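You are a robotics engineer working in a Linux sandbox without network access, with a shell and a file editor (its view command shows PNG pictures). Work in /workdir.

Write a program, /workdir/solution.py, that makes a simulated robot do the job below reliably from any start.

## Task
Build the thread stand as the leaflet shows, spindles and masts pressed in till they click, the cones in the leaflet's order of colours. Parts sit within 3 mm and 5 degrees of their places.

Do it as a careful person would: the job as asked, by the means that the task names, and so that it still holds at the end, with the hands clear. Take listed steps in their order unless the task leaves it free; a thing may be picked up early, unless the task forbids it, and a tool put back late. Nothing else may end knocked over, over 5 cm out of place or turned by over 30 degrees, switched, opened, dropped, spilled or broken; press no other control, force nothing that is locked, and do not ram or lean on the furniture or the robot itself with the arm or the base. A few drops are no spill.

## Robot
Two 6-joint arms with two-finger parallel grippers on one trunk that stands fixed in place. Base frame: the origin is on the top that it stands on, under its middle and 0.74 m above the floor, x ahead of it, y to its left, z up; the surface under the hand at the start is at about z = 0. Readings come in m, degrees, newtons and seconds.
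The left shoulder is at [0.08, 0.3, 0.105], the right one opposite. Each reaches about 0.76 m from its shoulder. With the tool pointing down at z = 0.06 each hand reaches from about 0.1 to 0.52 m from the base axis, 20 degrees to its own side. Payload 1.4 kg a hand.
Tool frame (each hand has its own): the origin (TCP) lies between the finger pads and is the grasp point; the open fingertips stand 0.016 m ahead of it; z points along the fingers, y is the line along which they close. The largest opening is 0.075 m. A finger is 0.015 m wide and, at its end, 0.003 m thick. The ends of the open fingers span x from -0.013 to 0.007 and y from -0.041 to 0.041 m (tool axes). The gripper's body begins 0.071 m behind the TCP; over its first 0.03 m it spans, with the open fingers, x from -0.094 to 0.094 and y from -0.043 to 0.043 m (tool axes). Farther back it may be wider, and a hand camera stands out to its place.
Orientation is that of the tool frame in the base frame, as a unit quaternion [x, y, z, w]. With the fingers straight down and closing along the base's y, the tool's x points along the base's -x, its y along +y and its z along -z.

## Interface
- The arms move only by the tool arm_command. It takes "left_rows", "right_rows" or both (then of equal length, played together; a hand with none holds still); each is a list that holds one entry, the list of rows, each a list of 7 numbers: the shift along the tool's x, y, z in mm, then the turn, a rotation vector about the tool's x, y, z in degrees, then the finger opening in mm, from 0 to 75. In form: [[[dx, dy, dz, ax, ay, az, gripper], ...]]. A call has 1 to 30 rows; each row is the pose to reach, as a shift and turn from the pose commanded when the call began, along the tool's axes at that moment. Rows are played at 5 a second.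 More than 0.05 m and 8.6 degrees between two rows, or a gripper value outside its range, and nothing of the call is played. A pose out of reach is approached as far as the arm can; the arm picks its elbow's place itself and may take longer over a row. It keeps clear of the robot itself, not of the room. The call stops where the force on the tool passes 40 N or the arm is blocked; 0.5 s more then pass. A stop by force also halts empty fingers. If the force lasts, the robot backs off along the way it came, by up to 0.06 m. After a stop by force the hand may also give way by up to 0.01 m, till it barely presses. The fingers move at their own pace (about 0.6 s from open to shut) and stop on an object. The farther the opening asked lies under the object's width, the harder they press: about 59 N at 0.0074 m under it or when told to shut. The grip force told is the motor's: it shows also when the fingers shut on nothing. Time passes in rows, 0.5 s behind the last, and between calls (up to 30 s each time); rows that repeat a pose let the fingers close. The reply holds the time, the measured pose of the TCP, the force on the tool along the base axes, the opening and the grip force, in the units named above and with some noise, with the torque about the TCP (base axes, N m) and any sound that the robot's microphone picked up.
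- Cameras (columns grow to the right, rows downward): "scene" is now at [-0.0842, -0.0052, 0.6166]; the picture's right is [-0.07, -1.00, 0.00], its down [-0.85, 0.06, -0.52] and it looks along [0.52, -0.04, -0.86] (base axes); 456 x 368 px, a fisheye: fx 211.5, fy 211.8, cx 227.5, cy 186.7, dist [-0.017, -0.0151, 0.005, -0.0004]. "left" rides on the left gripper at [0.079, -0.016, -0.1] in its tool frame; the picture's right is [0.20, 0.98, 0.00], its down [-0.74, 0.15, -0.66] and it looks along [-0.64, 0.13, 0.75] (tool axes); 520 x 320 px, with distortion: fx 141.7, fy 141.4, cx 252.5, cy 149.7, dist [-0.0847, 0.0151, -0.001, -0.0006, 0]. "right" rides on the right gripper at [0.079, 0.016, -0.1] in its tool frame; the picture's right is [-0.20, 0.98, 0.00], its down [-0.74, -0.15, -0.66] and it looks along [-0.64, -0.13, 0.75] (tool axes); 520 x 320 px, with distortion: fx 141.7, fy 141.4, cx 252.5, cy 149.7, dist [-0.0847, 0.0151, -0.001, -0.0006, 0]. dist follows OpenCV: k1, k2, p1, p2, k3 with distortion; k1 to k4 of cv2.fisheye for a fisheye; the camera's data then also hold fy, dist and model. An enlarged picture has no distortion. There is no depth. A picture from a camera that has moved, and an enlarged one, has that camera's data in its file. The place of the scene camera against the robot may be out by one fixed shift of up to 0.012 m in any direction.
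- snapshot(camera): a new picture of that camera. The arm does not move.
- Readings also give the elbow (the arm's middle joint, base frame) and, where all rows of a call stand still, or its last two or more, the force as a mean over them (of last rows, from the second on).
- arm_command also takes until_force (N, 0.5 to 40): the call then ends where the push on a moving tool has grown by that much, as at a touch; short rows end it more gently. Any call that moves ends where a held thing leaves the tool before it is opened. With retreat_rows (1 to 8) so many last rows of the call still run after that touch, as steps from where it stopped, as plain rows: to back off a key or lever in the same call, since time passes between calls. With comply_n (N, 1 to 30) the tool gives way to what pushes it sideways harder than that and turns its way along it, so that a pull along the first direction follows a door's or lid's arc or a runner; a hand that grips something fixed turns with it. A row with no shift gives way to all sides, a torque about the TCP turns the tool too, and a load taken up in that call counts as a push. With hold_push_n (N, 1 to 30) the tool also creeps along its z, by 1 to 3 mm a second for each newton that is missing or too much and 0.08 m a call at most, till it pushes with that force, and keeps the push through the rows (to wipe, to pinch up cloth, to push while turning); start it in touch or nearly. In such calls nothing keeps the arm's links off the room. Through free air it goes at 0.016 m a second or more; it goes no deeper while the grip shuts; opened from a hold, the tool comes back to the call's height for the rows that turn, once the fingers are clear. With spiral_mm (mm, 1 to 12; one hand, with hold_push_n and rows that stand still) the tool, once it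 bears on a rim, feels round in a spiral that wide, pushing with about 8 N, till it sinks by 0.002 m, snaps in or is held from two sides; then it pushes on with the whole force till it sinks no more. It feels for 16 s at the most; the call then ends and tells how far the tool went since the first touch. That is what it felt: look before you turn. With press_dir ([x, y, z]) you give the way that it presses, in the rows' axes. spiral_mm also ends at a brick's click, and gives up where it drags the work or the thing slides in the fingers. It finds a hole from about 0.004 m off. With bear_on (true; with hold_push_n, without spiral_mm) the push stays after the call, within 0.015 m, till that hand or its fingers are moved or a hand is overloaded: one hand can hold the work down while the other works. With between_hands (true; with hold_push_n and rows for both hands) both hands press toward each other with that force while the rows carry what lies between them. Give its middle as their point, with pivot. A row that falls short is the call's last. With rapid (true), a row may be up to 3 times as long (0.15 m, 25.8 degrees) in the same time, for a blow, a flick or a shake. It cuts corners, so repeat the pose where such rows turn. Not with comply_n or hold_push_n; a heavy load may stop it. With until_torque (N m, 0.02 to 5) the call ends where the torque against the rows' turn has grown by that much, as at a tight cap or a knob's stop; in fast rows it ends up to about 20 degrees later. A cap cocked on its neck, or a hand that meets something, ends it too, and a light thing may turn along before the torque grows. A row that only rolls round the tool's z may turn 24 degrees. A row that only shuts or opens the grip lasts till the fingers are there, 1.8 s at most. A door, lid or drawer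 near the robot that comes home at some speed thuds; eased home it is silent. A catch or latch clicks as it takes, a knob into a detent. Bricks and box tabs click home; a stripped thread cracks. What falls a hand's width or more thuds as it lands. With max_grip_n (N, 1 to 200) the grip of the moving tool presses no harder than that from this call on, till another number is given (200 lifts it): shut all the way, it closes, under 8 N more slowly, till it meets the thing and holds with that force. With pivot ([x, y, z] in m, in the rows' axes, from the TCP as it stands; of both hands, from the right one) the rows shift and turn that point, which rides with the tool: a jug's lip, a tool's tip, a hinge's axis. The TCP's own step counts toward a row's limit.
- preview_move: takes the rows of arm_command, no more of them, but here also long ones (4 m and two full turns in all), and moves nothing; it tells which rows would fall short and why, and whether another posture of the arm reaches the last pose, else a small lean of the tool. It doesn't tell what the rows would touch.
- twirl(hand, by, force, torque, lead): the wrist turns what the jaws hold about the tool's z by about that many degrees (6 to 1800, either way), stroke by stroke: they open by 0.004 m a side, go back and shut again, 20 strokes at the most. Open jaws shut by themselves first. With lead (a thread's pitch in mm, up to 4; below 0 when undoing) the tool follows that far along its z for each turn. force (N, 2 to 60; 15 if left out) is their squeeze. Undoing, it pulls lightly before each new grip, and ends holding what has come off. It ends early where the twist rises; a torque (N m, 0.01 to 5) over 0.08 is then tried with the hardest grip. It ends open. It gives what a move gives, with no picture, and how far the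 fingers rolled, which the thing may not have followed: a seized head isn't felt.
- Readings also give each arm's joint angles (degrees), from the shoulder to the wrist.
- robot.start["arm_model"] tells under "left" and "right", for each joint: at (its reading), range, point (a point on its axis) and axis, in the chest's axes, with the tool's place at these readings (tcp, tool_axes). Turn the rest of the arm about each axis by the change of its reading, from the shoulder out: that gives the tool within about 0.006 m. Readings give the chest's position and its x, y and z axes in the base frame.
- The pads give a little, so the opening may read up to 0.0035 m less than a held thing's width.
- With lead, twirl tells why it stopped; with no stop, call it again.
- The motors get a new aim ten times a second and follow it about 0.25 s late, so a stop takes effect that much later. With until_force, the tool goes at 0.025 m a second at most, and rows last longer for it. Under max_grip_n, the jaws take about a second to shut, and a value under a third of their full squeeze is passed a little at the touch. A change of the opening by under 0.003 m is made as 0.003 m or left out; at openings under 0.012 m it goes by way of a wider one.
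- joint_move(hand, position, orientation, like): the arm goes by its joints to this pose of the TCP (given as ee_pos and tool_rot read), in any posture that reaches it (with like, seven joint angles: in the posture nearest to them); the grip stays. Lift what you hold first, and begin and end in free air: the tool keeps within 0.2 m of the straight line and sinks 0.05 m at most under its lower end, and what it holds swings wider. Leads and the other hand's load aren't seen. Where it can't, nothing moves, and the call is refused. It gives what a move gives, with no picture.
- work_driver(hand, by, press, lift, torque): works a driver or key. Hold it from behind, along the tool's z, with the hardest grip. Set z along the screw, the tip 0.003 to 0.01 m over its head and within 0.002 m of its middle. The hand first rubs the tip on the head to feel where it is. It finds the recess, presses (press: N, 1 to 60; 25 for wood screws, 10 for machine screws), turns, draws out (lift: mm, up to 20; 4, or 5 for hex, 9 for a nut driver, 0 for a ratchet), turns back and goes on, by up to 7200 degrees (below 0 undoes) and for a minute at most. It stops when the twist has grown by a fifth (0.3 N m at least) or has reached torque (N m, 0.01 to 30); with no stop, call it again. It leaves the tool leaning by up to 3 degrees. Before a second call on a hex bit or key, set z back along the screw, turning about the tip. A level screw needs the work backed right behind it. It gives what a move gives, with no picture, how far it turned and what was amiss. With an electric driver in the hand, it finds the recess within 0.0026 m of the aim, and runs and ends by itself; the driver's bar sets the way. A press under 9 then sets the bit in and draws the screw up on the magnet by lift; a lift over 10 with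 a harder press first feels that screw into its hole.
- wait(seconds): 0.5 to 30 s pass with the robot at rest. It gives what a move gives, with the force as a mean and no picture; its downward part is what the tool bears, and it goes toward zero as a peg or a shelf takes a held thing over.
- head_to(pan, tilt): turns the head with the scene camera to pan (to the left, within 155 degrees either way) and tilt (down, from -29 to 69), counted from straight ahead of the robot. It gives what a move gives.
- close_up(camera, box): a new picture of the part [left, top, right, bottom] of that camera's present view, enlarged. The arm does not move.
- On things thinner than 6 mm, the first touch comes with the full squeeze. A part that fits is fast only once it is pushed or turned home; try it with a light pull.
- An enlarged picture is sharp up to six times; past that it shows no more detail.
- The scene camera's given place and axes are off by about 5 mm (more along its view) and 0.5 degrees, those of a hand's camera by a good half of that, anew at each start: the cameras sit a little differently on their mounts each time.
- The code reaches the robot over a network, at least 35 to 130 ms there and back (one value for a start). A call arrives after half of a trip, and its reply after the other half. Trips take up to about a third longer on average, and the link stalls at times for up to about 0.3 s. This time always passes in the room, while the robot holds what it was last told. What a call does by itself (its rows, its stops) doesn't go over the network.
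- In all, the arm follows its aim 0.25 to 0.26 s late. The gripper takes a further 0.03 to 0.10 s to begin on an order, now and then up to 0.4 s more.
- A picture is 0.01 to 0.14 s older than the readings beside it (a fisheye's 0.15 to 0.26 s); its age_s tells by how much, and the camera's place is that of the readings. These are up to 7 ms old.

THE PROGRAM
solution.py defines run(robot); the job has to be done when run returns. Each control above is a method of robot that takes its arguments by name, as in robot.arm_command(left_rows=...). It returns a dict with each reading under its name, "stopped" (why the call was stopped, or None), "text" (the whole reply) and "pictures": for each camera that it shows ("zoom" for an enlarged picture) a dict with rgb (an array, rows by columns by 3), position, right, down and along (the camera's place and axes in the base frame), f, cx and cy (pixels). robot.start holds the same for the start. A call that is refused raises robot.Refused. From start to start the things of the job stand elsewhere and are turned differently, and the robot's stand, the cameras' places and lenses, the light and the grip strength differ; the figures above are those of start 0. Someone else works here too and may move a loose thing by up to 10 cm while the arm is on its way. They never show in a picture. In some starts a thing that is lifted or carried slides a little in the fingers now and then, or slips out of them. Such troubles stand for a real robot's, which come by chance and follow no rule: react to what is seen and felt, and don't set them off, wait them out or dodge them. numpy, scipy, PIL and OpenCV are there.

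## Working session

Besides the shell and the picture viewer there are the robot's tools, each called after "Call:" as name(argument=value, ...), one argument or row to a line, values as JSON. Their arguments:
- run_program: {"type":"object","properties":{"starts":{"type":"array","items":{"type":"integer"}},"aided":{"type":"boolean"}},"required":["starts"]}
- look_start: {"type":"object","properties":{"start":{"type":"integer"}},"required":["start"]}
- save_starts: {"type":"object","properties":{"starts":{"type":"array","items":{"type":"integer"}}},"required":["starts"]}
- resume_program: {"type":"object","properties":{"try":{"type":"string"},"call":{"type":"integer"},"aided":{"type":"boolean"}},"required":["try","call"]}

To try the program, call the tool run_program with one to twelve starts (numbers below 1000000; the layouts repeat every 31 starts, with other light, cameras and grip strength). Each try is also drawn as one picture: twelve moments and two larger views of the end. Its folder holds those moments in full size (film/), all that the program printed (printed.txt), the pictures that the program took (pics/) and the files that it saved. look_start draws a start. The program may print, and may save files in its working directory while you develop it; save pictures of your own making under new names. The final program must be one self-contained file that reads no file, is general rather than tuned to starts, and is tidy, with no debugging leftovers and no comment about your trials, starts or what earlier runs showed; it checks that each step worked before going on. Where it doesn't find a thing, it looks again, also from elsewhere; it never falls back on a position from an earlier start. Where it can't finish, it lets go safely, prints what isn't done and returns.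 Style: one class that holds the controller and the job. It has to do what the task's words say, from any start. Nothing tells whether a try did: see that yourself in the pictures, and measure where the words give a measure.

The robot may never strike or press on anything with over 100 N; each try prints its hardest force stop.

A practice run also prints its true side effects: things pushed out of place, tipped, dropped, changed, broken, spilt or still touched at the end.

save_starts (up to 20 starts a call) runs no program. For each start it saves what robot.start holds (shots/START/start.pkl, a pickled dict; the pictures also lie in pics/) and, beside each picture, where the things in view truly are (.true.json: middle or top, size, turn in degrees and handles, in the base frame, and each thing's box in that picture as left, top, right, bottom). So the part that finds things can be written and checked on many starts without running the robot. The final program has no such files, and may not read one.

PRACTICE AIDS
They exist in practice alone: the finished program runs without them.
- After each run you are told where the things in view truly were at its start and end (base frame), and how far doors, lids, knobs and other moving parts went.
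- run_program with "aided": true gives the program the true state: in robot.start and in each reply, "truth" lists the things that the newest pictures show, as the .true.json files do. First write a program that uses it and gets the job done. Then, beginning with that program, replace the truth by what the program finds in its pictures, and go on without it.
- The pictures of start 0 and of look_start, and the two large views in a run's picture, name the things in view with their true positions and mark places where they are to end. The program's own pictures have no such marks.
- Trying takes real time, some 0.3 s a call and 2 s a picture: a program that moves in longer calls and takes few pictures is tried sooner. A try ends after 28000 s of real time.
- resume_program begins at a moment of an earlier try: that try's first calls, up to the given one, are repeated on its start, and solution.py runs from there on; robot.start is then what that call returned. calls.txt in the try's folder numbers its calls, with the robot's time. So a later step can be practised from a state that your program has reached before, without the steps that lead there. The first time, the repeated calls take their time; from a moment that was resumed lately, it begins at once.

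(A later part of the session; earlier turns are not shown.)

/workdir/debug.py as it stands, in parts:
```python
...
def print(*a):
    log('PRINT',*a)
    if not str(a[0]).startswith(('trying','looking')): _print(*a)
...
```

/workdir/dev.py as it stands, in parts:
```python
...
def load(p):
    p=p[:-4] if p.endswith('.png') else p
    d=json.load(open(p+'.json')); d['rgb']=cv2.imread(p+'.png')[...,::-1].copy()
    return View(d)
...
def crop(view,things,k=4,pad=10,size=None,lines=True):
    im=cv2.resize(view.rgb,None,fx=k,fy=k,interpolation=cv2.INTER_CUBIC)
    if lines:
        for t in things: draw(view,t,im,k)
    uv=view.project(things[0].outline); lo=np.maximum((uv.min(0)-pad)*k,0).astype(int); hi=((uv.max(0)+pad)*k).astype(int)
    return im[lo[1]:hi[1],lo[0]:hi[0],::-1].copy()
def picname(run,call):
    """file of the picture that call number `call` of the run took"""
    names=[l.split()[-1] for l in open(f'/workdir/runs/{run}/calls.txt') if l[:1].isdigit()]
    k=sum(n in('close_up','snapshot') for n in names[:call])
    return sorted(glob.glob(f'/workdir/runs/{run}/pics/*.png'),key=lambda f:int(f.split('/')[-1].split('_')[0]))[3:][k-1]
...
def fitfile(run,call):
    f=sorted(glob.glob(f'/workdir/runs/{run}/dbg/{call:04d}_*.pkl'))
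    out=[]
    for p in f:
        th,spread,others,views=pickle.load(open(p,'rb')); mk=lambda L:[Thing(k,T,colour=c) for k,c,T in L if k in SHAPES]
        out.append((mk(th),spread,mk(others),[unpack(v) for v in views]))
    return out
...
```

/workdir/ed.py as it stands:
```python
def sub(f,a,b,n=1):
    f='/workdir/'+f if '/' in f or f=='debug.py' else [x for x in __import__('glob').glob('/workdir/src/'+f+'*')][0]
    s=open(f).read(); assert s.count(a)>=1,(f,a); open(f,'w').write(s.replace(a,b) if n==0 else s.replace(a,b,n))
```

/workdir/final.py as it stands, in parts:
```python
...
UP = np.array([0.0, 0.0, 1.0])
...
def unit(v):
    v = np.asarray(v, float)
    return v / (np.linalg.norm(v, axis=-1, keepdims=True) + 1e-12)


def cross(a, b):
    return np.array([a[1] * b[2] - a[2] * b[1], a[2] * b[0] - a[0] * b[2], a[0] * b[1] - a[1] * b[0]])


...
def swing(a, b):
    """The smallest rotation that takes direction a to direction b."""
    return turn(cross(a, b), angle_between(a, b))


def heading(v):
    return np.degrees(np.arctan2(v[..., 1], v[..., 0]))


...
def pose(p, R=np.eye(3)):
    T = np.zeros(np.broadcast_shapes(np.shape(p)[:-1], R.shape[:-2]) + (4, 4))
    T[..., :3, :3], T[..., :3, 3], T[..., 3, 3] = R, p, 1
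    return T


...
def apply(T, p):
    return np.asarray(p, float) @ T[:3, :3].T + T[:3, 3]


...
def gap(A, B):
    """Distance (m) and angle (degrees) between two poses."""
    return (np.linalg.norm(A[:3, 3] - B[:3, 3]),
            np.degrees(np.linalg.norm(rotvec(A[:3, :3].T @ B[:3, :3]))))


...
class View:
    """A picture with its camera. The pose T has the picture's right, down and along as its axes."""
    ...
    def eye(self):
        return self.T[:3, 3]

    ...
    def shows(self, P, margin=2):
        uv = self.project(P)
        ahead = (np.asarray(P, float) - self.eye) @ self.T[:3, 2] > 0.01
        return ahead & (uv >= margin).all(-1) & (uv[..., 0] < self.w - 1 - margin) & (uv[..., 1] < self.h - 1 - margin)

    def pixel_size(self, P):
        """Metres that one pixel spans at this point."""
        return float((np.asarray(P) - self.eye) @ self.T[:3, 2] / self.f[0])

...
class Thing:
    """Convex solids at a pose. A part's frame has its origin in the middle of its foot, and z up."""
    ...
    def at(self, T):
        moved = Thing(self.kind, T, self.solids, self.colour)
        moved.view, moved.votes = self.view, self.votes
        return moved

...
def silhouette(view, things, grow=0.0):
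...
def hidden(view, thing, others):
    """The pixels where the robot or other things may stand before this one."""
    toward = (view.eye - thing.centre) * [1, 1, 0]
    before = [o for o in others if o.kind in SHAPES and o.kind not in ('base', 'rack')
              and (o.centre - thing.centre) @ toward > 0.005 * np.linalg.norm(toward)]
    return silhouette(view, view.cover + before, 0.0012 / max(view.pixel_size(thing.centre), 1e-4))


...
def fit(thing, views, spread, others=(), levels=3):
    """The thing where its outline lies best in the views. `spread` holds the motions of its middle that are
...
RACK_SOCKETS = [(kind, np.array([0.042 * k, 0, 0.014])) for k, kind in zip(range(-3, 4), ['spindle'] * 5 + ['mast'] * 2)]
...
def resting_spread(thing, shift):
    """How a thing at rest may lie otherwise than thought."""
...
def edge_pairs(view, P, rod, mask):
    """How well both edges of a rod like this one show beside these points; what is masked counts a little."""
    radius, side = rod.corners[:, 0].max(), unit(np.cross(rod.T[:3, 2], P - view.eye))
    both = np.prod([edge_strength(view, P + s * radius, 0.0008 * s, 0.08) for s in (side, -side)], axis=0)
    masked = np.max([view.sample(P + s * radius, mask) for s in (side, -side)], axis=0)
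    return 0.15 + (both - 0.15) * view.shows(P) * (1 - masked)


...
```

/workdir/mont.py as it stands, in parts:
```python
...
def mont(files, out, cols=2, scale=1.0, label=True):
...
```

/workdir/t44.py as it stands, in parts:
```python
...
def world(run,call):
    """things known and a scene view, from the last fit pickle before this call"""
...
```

```bash
cd /workdir && python3 - <<'E'
from ed import sub
sub('55','''def edge_pairs(view, P, rod, mask):
    """How well both edges of a rod like this one show beside these points; what is masked counts a little."""
    radius, side = rod.corners[:, 0].max(), unit(np.cross(rod.T[:3, 2], P - view.eye))
''','''def edge_pairs(view, P, axis, radius, mask):
    """How well both edges of a rod along this axis show beside these points; what is masked counts a little."""
    side = unit(np.cross(axis, P - view.eye))
''')
sub('55','edge_pairs(view, seen_at[None], found, mask)','edge_pairs(view, seen_at[None], found.T[:3, 2], body.r0, mask)')
sub('55','edge_pairs(view, P, rod, silhouette(view, view.cover + known, 2))','edge_pairs(view, P, UP, rod.corners[:, 0].max(), silhouette(view, view.cover + known, 2))')
sub('55','''def rested(rod, views''','''def leant(rod, view, mouth, others):
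    """The rod as it sticks in the hole with this mouth; the more it leans, the less deep it is."""
    radius, body, mask = rod.corners[:, 0].max(), max(s.z1 for s in rod.solids if s.r1 > 0.0028), hidden(view, rod, others)
    along = np.r_[np.linspace(0.022, body - 0.002, 18), np.linspace(-0.012, -0.002, 4) + body, rod.height + np.r_[0.004:0.017:0.004]]
    weights, random = np.repeat([1 / 18, 0.05, -0.08], [18, 4, 4]), np.random.default_rng(0)
    pool = np.zeros((1, 4))
    for size in 0.65 ** np.r_[0, 0, 0:10]:
        steps = random.normal(size=(3000, 4)) * np.r_[0.3 * size, 0.3 * size, 0.0005, 0.0005]
        pool = np.vstack([pool, pool[random.integers(len(pool), size=3000)] + steps])
        slopes = np.linalg.norm(pool[:, :2], axis=1, keepdims=True)
        axes = unit(np.c_[pool[:, :2], np.ones(len(pool))])
        feet = mouth + np.c_[pool[:, 2:], np.zeros(len(pool))] - axes * 0.002 / np.maximum(slopes, 0.125)
        merit = edge_pairs(view, feet[:, None] + along[:, None] * axes[:, None], axes[:, None], radius, mask) @ weights
        order = np.argsort(0.1 * slopes[:, 0] ** 2 + ((pool[:, 2:] / 0.01) ** 2).sum(1) - merit)[:30]
        pool = pool[order]
    now = rod.at(pose(feet[order[0]], swing(UP, axes[order[0]])))
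    now.match = merit[order[0]]
    return now


def rested(rod, views''')
E
cat > t67.py <<'E'
from t44 import *
np.set_printoptions(precision=0,suppress=True)
def tiles(run,lo,hi,far):
    out=[]
    names=[l.split()[-1] for l in open(f'runs/{run}/calls.txt') if l[:1].isdigit()]
    for c in range(lo,hi):
        if names[c-1]!='close_up': continue
        v=load(picname(run,c))
        if np.linalg.norm(np.array(v.data['position'])-far.data['position'])<0.002: out.append((c,View(v.data,far.T,far.white)))
    return out
ims=[]
for run,call,lo,hi in (('022_start174',775,776,808),('022_start158',1096,1097,1128),('022_start164',91,88,92),('022_start164',102,100,103),('022_start164',325,326,357),('022_start161',275,268,305),('022_start172',275,268,305),('022_start166',165,158,195)):
    things,fix,bench,far=world(run,call)
    rack=[t for t in things if t.kind=='rack']
    if not rack: rack=[fitfile(run,call)[0][0][1]]
    V=tiles(run,lo,hi,far); print(run,len(V))
    for k,(kind,sock) in enumerate(RACK_SOCKETS):
        rod=Thing(kind,rack[0].T@pose(sock)); mouth=apply(rod.T,0.016*UP)
        others=[t for t in things if gap(t.T,rod.T)[0]>0.01]; there=len(others)<len(things)
        P=np.array([mouth,mouth+rod.height*UP*0.9]); P=np.vstack([P[0]]+[P[1]+0.25*rod.height*d for d in np.vstack([np.eye(3)[:2],-np.eye(3)[:2]])])
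        ok=[(c,v) for c,v in V if v.shows(P).all()]
        if not ok: continue
        c,v=min(ok,key=lambda x:x[1].pixel_size(mouth)); t=time.process_time()
        r=leant(rod,v,mouth,others); t=time.process_time()-t
        f=fit(r,[v],resting_spread(r,0.005),others)
        print('  ',k,kind,there,c,'px %.2f'%(v.pixel_size(mouth)*1000),'lean %.0f hd %.0f m %.2f'%(r.lean,heading(r.T[:3,2]),r.match),r.centre*1000,'| lean %.0f m %.2f'%(f.lean,f.match),'%.1fs'%t)
        if f.match>0.48 and f.lean>6: ims.append(crop(v,[f],2,20))
mont(ims,'view/m.png',5,1)
E
OMP_NUM_THREADS=1 python3 t67.py
```

```text
022_start174 31
   0 spindle False 787 px 0.55 lean 38 hd 130 m 0.99 [ 230. -367.   74.] | lean 40 m 0.66 0.4s
   1 spindle False 787 px 0.57 lean 40 hd 133 m 0.98 [ 270. -369.   73.] | lean 42 m 0.72 0.4s
   2 spindle False 787 px 0.59 lean 41 hd 137 m 0.98 [ 309. -371.   72.] | lean 43 m 0.65 0.4s
   3 spindle False 797 px 0.56 lean 43 hd 139 m 0.98 [ 350. -372.   72.] | lean 45 m 0.65 0.4s
   4 spindle False 797 px 0.58 lean 44 hd 141 m 0.98 [ 390. -373.   71.] | lean 47 m 0.63 0.4s
   5 mast False 797 px 0.60 lean 4 hd -48 m 0.33 [ 462. -400.  104.] | lean 3 m 0.31 0.4s
   6 mast False 798 px 0.80 lean 17 hd -175 m 0.78 [ 479. -400.  110.] | lean 19 m 0.75 0.4s
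022_start158 31
   0 spindle False 1108 px 0.56 lean 37 hd 131 m 1.00 [ 230. -337.   74.] | lean 39 m 0.67 0.3s
   1 spindle False 1108 px 0.58 lean 39 hd 136 m 1.00 [ 269. -338.   74.] | lean 40 m 0.69 0.3s
   2 spindle False 1108 px 0.60 lean 40 hd 139 m 0.99 [ 309. -339.   73.] | lean 42 m 0.68 0.3s
   3 spindle False 1118 px 0.56 lean 42 hd 142 m 0.99 [ 349. -339.   72.] | lean 44 m 0.65 0.3s
   4 spindle False 1118 px 0.58 lean 44 hd 144 m 0.97 [ 390. -340.   71.] | lean 46 m 0.63 0.3s
   5 mast False 1118 px 0.60 lean 14 hd -108 m 0.31 [ 454. -377.  110.] | lean 14 m 0.33 0.3s
   6 mast False 1119 px 0.80 lean 24 hd -143 m 0.70 [ 475. -380.  109.] | lean 24 m 0.63 0.3s
022_start164 4
   0 spindle False 91 px 0.40 lean 22 hd -40 m 0.85 [ 267. -386.   78.] | lean 21 m 0.69 0.3s
   1 spindle True 91 px 0.41 lean 0 hd 90 m 0.81 [ 295. -372.   70.] | lean 0 m 0.68 0.3s
   2 spindle True 90 px 0.65 lean 3 hd -37 m 0.71 [ 339. -371.   70.] | lean 2 m 0.68 0.3s
   3 spindle True 90 px 0.67 lean 2 hd 114 m 0.68 [ 379. -368.   70.] | lean 0 m 0.70 0.3s
   4 spindle True 90 px 0.69 lean 3 hd -46 m 0.70 [ 422. -367.   70.] | lean 2 m 0.68 0.3s
   5 mast True 88 px 3.09 lean 4 hd -28 m 0.38 [ 467. -366.  104.] | lean 2 m 0.71 0.3s
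   6 mast True 89 px 0.49 lean 6 hd 150 m 0.82 [ 499. -359.  104.] | lean 6 m 0.64 0.3s
022_start164 1
   0 spindle True 102 px 0.69 lean 24 hd -40 m 0.82 [ 268. -387.   77.] | lean 25 m 0.65 0.3s
   1 spindle False 102 px 0.71 lean 11 hd -45 m 0.73 [ 301. -378.   75.] | lean 9 m 0.59 0.3s
   2 spindle True 102 px 0.74 lean 3 hd -34 m 0.76 [ 338. -371.   70.] | lean 2 m 0.63 0.3s
   3 spindle True 102 px 0.76 lean 2 hd 130 m 0.75 [ 378. -367.   71.] | lean 3 m 0.59 0.3s
   4 spindle True 102 px 0.78 lean 2 hd -29 m 0.69 [ 422. -367.   71.] | lean 1 m 0.61 0.3s
022_start164 31
   0 spindle False 338 px 0.55 lean 38 hd 133 m 0.98 [ 232. -352.   74.] | lean 40 m 0.65 0.4s
   1 spindle False 338 px 0.57 lean 40 hd 136 m 0.98 [ 272. -350.   73.] | lean 42 m 0.72 0.4s
   2 spindle False 338 px 0.59 lean 41 hd 139 m 0.96 [ 312. -349.   72.] | lean 43 m 0.72 0.4s
   3 spindle False 347 px 0.56 lean 43 hd 142 m 0.96 [ 352. -347.   71.] | lean 45 m 0.63 0.3s
   4 spindle False 347 px 0.58 lean 45 hd 144 m 0.94 [ 392. -345.   71.] | lean 46 m 0.74 0.4s
   5 mast True 347 px 0.60 lean 1 hd -31 m 0.69 [ 465. -365.  104.] | lean 0 m 0.67 0.4s
   6 mast True 348 px 0.63 lean 1 hd -30 m 0.79 [ 506. -363.  104.] | lean 1 m 0.73 0.4s
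022_start161 35
   0 spindle False 273 px 0.40 lean 37 hd 132 m 1.00 [ 213. -344.   74.] | lean 38 m 0.71 0.3s
   1 spindle False 274 px 0.42 lean 38 hd 135 m 0.99 [ 253. -344.   74.] | lean 40 m 0.67 0.3s
   2 spindle False 274 px 0.43 lean 40 hd 139 m 0.98 [ 293. -345.   73.] | lean 41 m 0.65 0.3s
   3 spindle False 275 px 0.44 lean 42 hd 141 m 0.97 [ 333. -346.   72.] | lean 44 m 0.74 0.3s
   4 spindle False 276 px 0.46 lean 43 hd 143 m 0.94 [ 373. -347.   71.] | lean 45 m 0.64 0.3s
   5 mast True 301 px 0.59 lean 1 hd -28 m 0.66 [ 444. -369.  104.] | lean 0 m 0.66 0.3s
   6 mast True 301 px 0.61 lean 2 hd -31 m 0.77 [ 487. -370.  104.] | lean 0 m 0.70 0.3s
022_start172 14
   0 spindle False 274 px 0.40 lean 37 hd 134 m 1.02 [ 230. -319.   74.] | lean 39 m 0.70 0.3s
   1 spindle False 274 px 0.42 lean 39 hd 138 m 1.00 [ 270. -320.   73.] | lean 40 m 0.67 0.3s
   2 spindle False 275 px 0.43 lean 40 hd 141 m 1.00 [ 310. -320.   73.] | lean 42 m 0.66 0.3s
   3 spindle False 276 px 0.44 lean 9 hd 16 m 0.75 [ 383. -338.   73.] | lean 6 m 0.69 0.3s
   4 spindle True 277 px 0.46 lean 2 hd -32 m 0.71 [ 420. -341.   70.] | lean 2 m 0.62 0.3s
   5 mast True 272 px 3.05 lean 3 hd -21 m 0.29 [ 465. -341.  104.] | lean 2 m 0.64 0.3s
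   6 mast True 272 px 3.14 lean 2 hd 0 m 0.27 [ 505. -340.  104.] | lean 1 m 0.60 0.3s
022_start166 12
   0 spindle False 164 px 0.39 lean 29 hd 154 m 1.02 [ 218. -153.   77.] | lean 31 m 0.75 0.3s
   1 spindle False 165 px 0.41 lean 32 hd 157 m 1.00 [ 258. -152.   76.] | lean 33 m 0.71 0.3s
   2 spindle False 165 px 0.42 lean 6 hd 129 m 0.78 [ 321. -158.   70.] | lean 7 m 0.69 0.3s
   3 spindle True 166 px 0.44 lean 1 hd 178 m 0.73 [ 365. -160.   70.] | lean 0 m 0.63 0.3s
   4 spindle True 171 px 0.45 lean 28 hd 162 m 0.73 [ 387. -152.   77.] | lean 26 m 0.59 0.3s
   5 mast True 162 px 3.15 lean 18 hd -146 m 0.27 [ 430. -170.  110.] | lean 17 m 0.42 0.3s
   6 mast True 162 px 3.24 lean 28 hd -149 m 0.27 [ 460. -175.  107.] | lean 25 m 0.53 0.3s
```

```bash
cd /workdir && python3 - <<'E'
from ed import sub
sub('55','''        order = np.argsort(0.1 * slopes''','''        merit *= np.minimum(2 * np.linalg.norm(np.cross(axes, unit(view.eye - mouth)), axis=1), 1)
        order = np.argsort(0.1 * slopes''')
E
OMP_NUM_THREADS=1 python3 t67.py | grep -v "px 3"
```

```text
022_start174 31
   0 spindle False 787 px 0.55 lean 39 hd 50 m 0.26 [ 269. -368.   73.] | lean 37 m 0.38 0.4s
   1 spindle False 787 px 0.57 lean 37 hd 56 m 0.25 [ 308. -369.   74.] | lean 36 m 0.38 0.4s
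   2 spindle False 787 px 0.59 lean 35 hd 62 m 0.25 [ 347. -369.   75.] | lean 34 m 0.40 0.4s
   3 spindle False 797 px 0.56 lean 34 hd 69 m 0.30 [ 386. -370.   75.] | lean 33 m 0.39 0.4s
   4 spindle False 797 px 0.58 lean 34 hd 70 m 0.28 [ 426. -371.   75.] | lean 33 m 0.37 0.4s
   5 mast False 797 px 0.60 lean 4 hd -48 m 0.33 [ 462. -400.  104.] | lean 3 m 0.31 0.4s
   6 mast False 798 px 0.80 lean 17 hd -175 m 0.78 [ 479. -400.  110.] | lean 19 m 0.76 0.4s
022_start158 31
   0 spindle False 1108 px 0.56 lean 38 hd 49 m 0.25 [ 269. -337.   74.] | lean 36 m 0.35 0.3s
   1 spindle False 1108 px 0.58 lean 36 hd 56 m 0.24 [ 308. -337.   75.] | lean 34 m 0.37 0.3s
   2 spindle False 1108 px 0.60 lean 34 hd 62 m 0.23 [ 346. -337.   75.] | lean 33 m 0.38 0.3s
   3 spindle False 1118 px 0.56 lean 32 hd 70 m 0.26 [ 385. -337.   76.] | lean 32 m 0.35 0.3s
   4 spindle False 1118 px 0.58 lean 29 hd 77 m 0.28 [ 423. -337.   77.] | lean 31 m 0.33 0.3s
   5 mast False 1118 px 0.60 lean 13 hd -108 m 0.31 [ 454. -377.  110.] | lean 14 m 0.33 0.3s
   6 mast False 1119 px 0.80 lean 24 hd -143 m 0.70 [ 475. -380.  109.] | lean 24 m 0.63 0.3s
022_start164 4
   0 spindle False 91 px 0.40 lean 23 hd -40 m 0.85 [ 267. -386.   78.] | lean 21 m 0.69 0.3s
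   1 spindle True 91 px 0.41 lean 0 hd 80 m 0.81 [ 295. -372.   70.] | lean 1 m 0.69 0.3s
   2 spindle True 90 px 0.65 lean 4 hd -39 m 0.72 [ 339. -371.   70.] | lean 2 m 0.68 0.3s
   3 spindle True 90 px 0.67 lean 2 hd 125 m 0.68 [ 378. -367.   70.] | lean 1 m 0.68 0.3s
   4 spindle True 90 px 0.69 lean 3 hd -46 m 0.70 [ 422. -367.   70.] | lean 2 m 0.68 0.3s
   6 mast True 89 px 0.49 lean 6 hd 150 m 0.82 [ 499. -359.  104.] | lean 6 m 0.64 0.3s
022_start164 1
   0 spindle True 102 px 0.69 lean 24 hd -40 m 0.82 [ 268. -387.   77.] | lean 23 m 0.72 0.3s
   1 spindle False 102 px 0.71 lean 11 hd -45 m 0.73 [ 301. -378.   75.] | lean 9 m 0.59 0.3s
   2 spindle True 102 px 0.74 lean 3 hd -34 m 0.76 [ 338. -371.   70.] | lean 3 m 0.63 0.3s
   3 spindle True 102 px 0.76 lean 2 hd 130 m 0.75 [ 378. -367.   71.] | lean 3 m 0.59 0.3s
   4 spindle True 102 px 0.78 lean 2 hd -29 m 0.69 [ 422. -367.   71.] | lean 1 m 0.61 0.3s
022_start164 31
   0 spindle False 338 px 0.55 lean 40 hd 53 m 0.27 [ 272. -350.   73.] | lean 39 m 0.36 0.4s
   1 spindle False 338 px 0.57 lean 40 hd 54 m 0.27 [ 313. -347.   73.] | lean 40 m 0.33 0.4s
   2 spindle False 338 px 0.59 lean 25 hd -78 m 0.26 [ 341. -390.   78.] | lean 21 m 0.32 0.4s
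   3 spindle False 347 px 0.56 lean 21 hd -71 m 0.21 [ 384. -383.   78.] | lean 21 m 0.27 0.4s
   4 spindle False 347 px 0.58 lean 37 hd 76 m 0.27 [ 428. -338.   74.] | lean 36 m 0.39 0.3s
   5 mast True 347 px 0.60 lean 1 hd -31 m 0.69 [ 465. -365.  104.] | lean 0 m 0.67 0.4s
   6 mast True 348 px 0.63 lean 1 hd -30 m 0.79 [ 506. -363.  104.] | lean 1 m 0.73 0.4s
022_start161 35
   0 spindle False 273 px 0.40 lean 38 hd 49 m 0.25 [ 253. -344.   74.] | lean 36 m 0.35 0.3s
   1 spindle False 274 px 0.42 lean 36 hd 56 m 0.24 [ 291. -344.   75.] | lean 34 m 0.35 0.3s
   2 spindle False 274 px 0.43 lean 34 hd 61 m 0.21 [ 329. -343.   76.] | lean 33 m 0.36 0.3s
   3 spindle False 275 px 0.44 lean 32 hd 109 m 0.17 [ 350. -344.   76.] | lean 34 m 0.44 0.3s
   4 spindle False 276 px 0.46 lean 25 hd 22 m 0.23 [ 419. -360.   78.] | lean 25 m 0.28 0.3s
   5 mast True 301 px 0.59 lean 1 hd -28 m 0.66 [ 444. -369.  104.] | lean 0 m 0.66 0.3s
   6 mast True 301 px 0.61 lean 2 hd -31 m 0.77 [ 487. -370.  104.] | lean 0 m 0.70 0.3s
022_start172 14
   0 spindle False 274 px 0.40 lean 15 hd -64 m 0.36 [ 256. -352.   78.] | lean 17 m 0.30 0.3s
   1 spindle False 274 px 0.42 lean 45 hd -151 m 0.41 [ 263. -358.   70.] | lean 45 m 0.39 0.3s
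   2 spindle False 275 px 0.43 lean 34 hd 60 m 0.27 [ 349. -317.   75.] | lean 30 m 0.33 0.3s
   3 spindle False 276 px 0.44 lean 8 hd 15 m 0.75 [ 383. -338.   73.] | lean 7 m 0.69 0.3s
   4 spindle True 277 px 0.46 lean 3 hd -31 m 0.71 [ 420. -341.   70.] | lean 2 m 0.62 0.3s
022_start166 12
   0 spindle False 164 px 0.39 lean 16 hd 106 m 0.23 [ 236. -152.   78.] | lean 17 m 0.48 0.3s
   1 spindle False 165 px 0.41 lean 25 hd 33 m 0.29 [ 299. -152.   78.] | lean 24 m 0.31 0.3s
   2 spindle False 165 px 0.42 lean 6 hd 130 m 0.78 [ 321. -158.   70.] | lean 7 m 0.69 0.3s
   3 spindle True 166 px 0.44 lean 1 hd -180 m 0.74 [ 365. -159.   70.] | lean 0 m 0.62 0.3s
   4 spindle True 171 px 0.45 lean 5 hd 12 m 0.53 [ 411. -158.   70.] | lean 5 m 0.47 0.3s
```

```bash
cd /workdir && ls src && wc -l src/*.py && cat mk.sh && ls runs | tail -5
```

```text
10_kin.py
20_view.py
30_base.py
35_arm.py
40_shapes.py
50_fit.py
55_find.py
60_plan.py
70_job.py
   160 src/10_kin.py
    87 src/20_view.py
   182 src/30_base.py
   176 src/35_arm.py
   144 src/40_shapes.py
   163 src/50_fit.py
   320 src/55_find.py
   226 src/60_plan.py
   927 src/70_job.py
  2385 total
cd /workdir; cat src/*.py > final.py; if [ "$1" = final ]; then cp final.py solution.py; else cat final.py debug.py $1 > solution.py; fi; python3 -m py_compile solution.py; wc -l final.py
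022_start169
022_start171
022_start172
022_start173
022_start174
```

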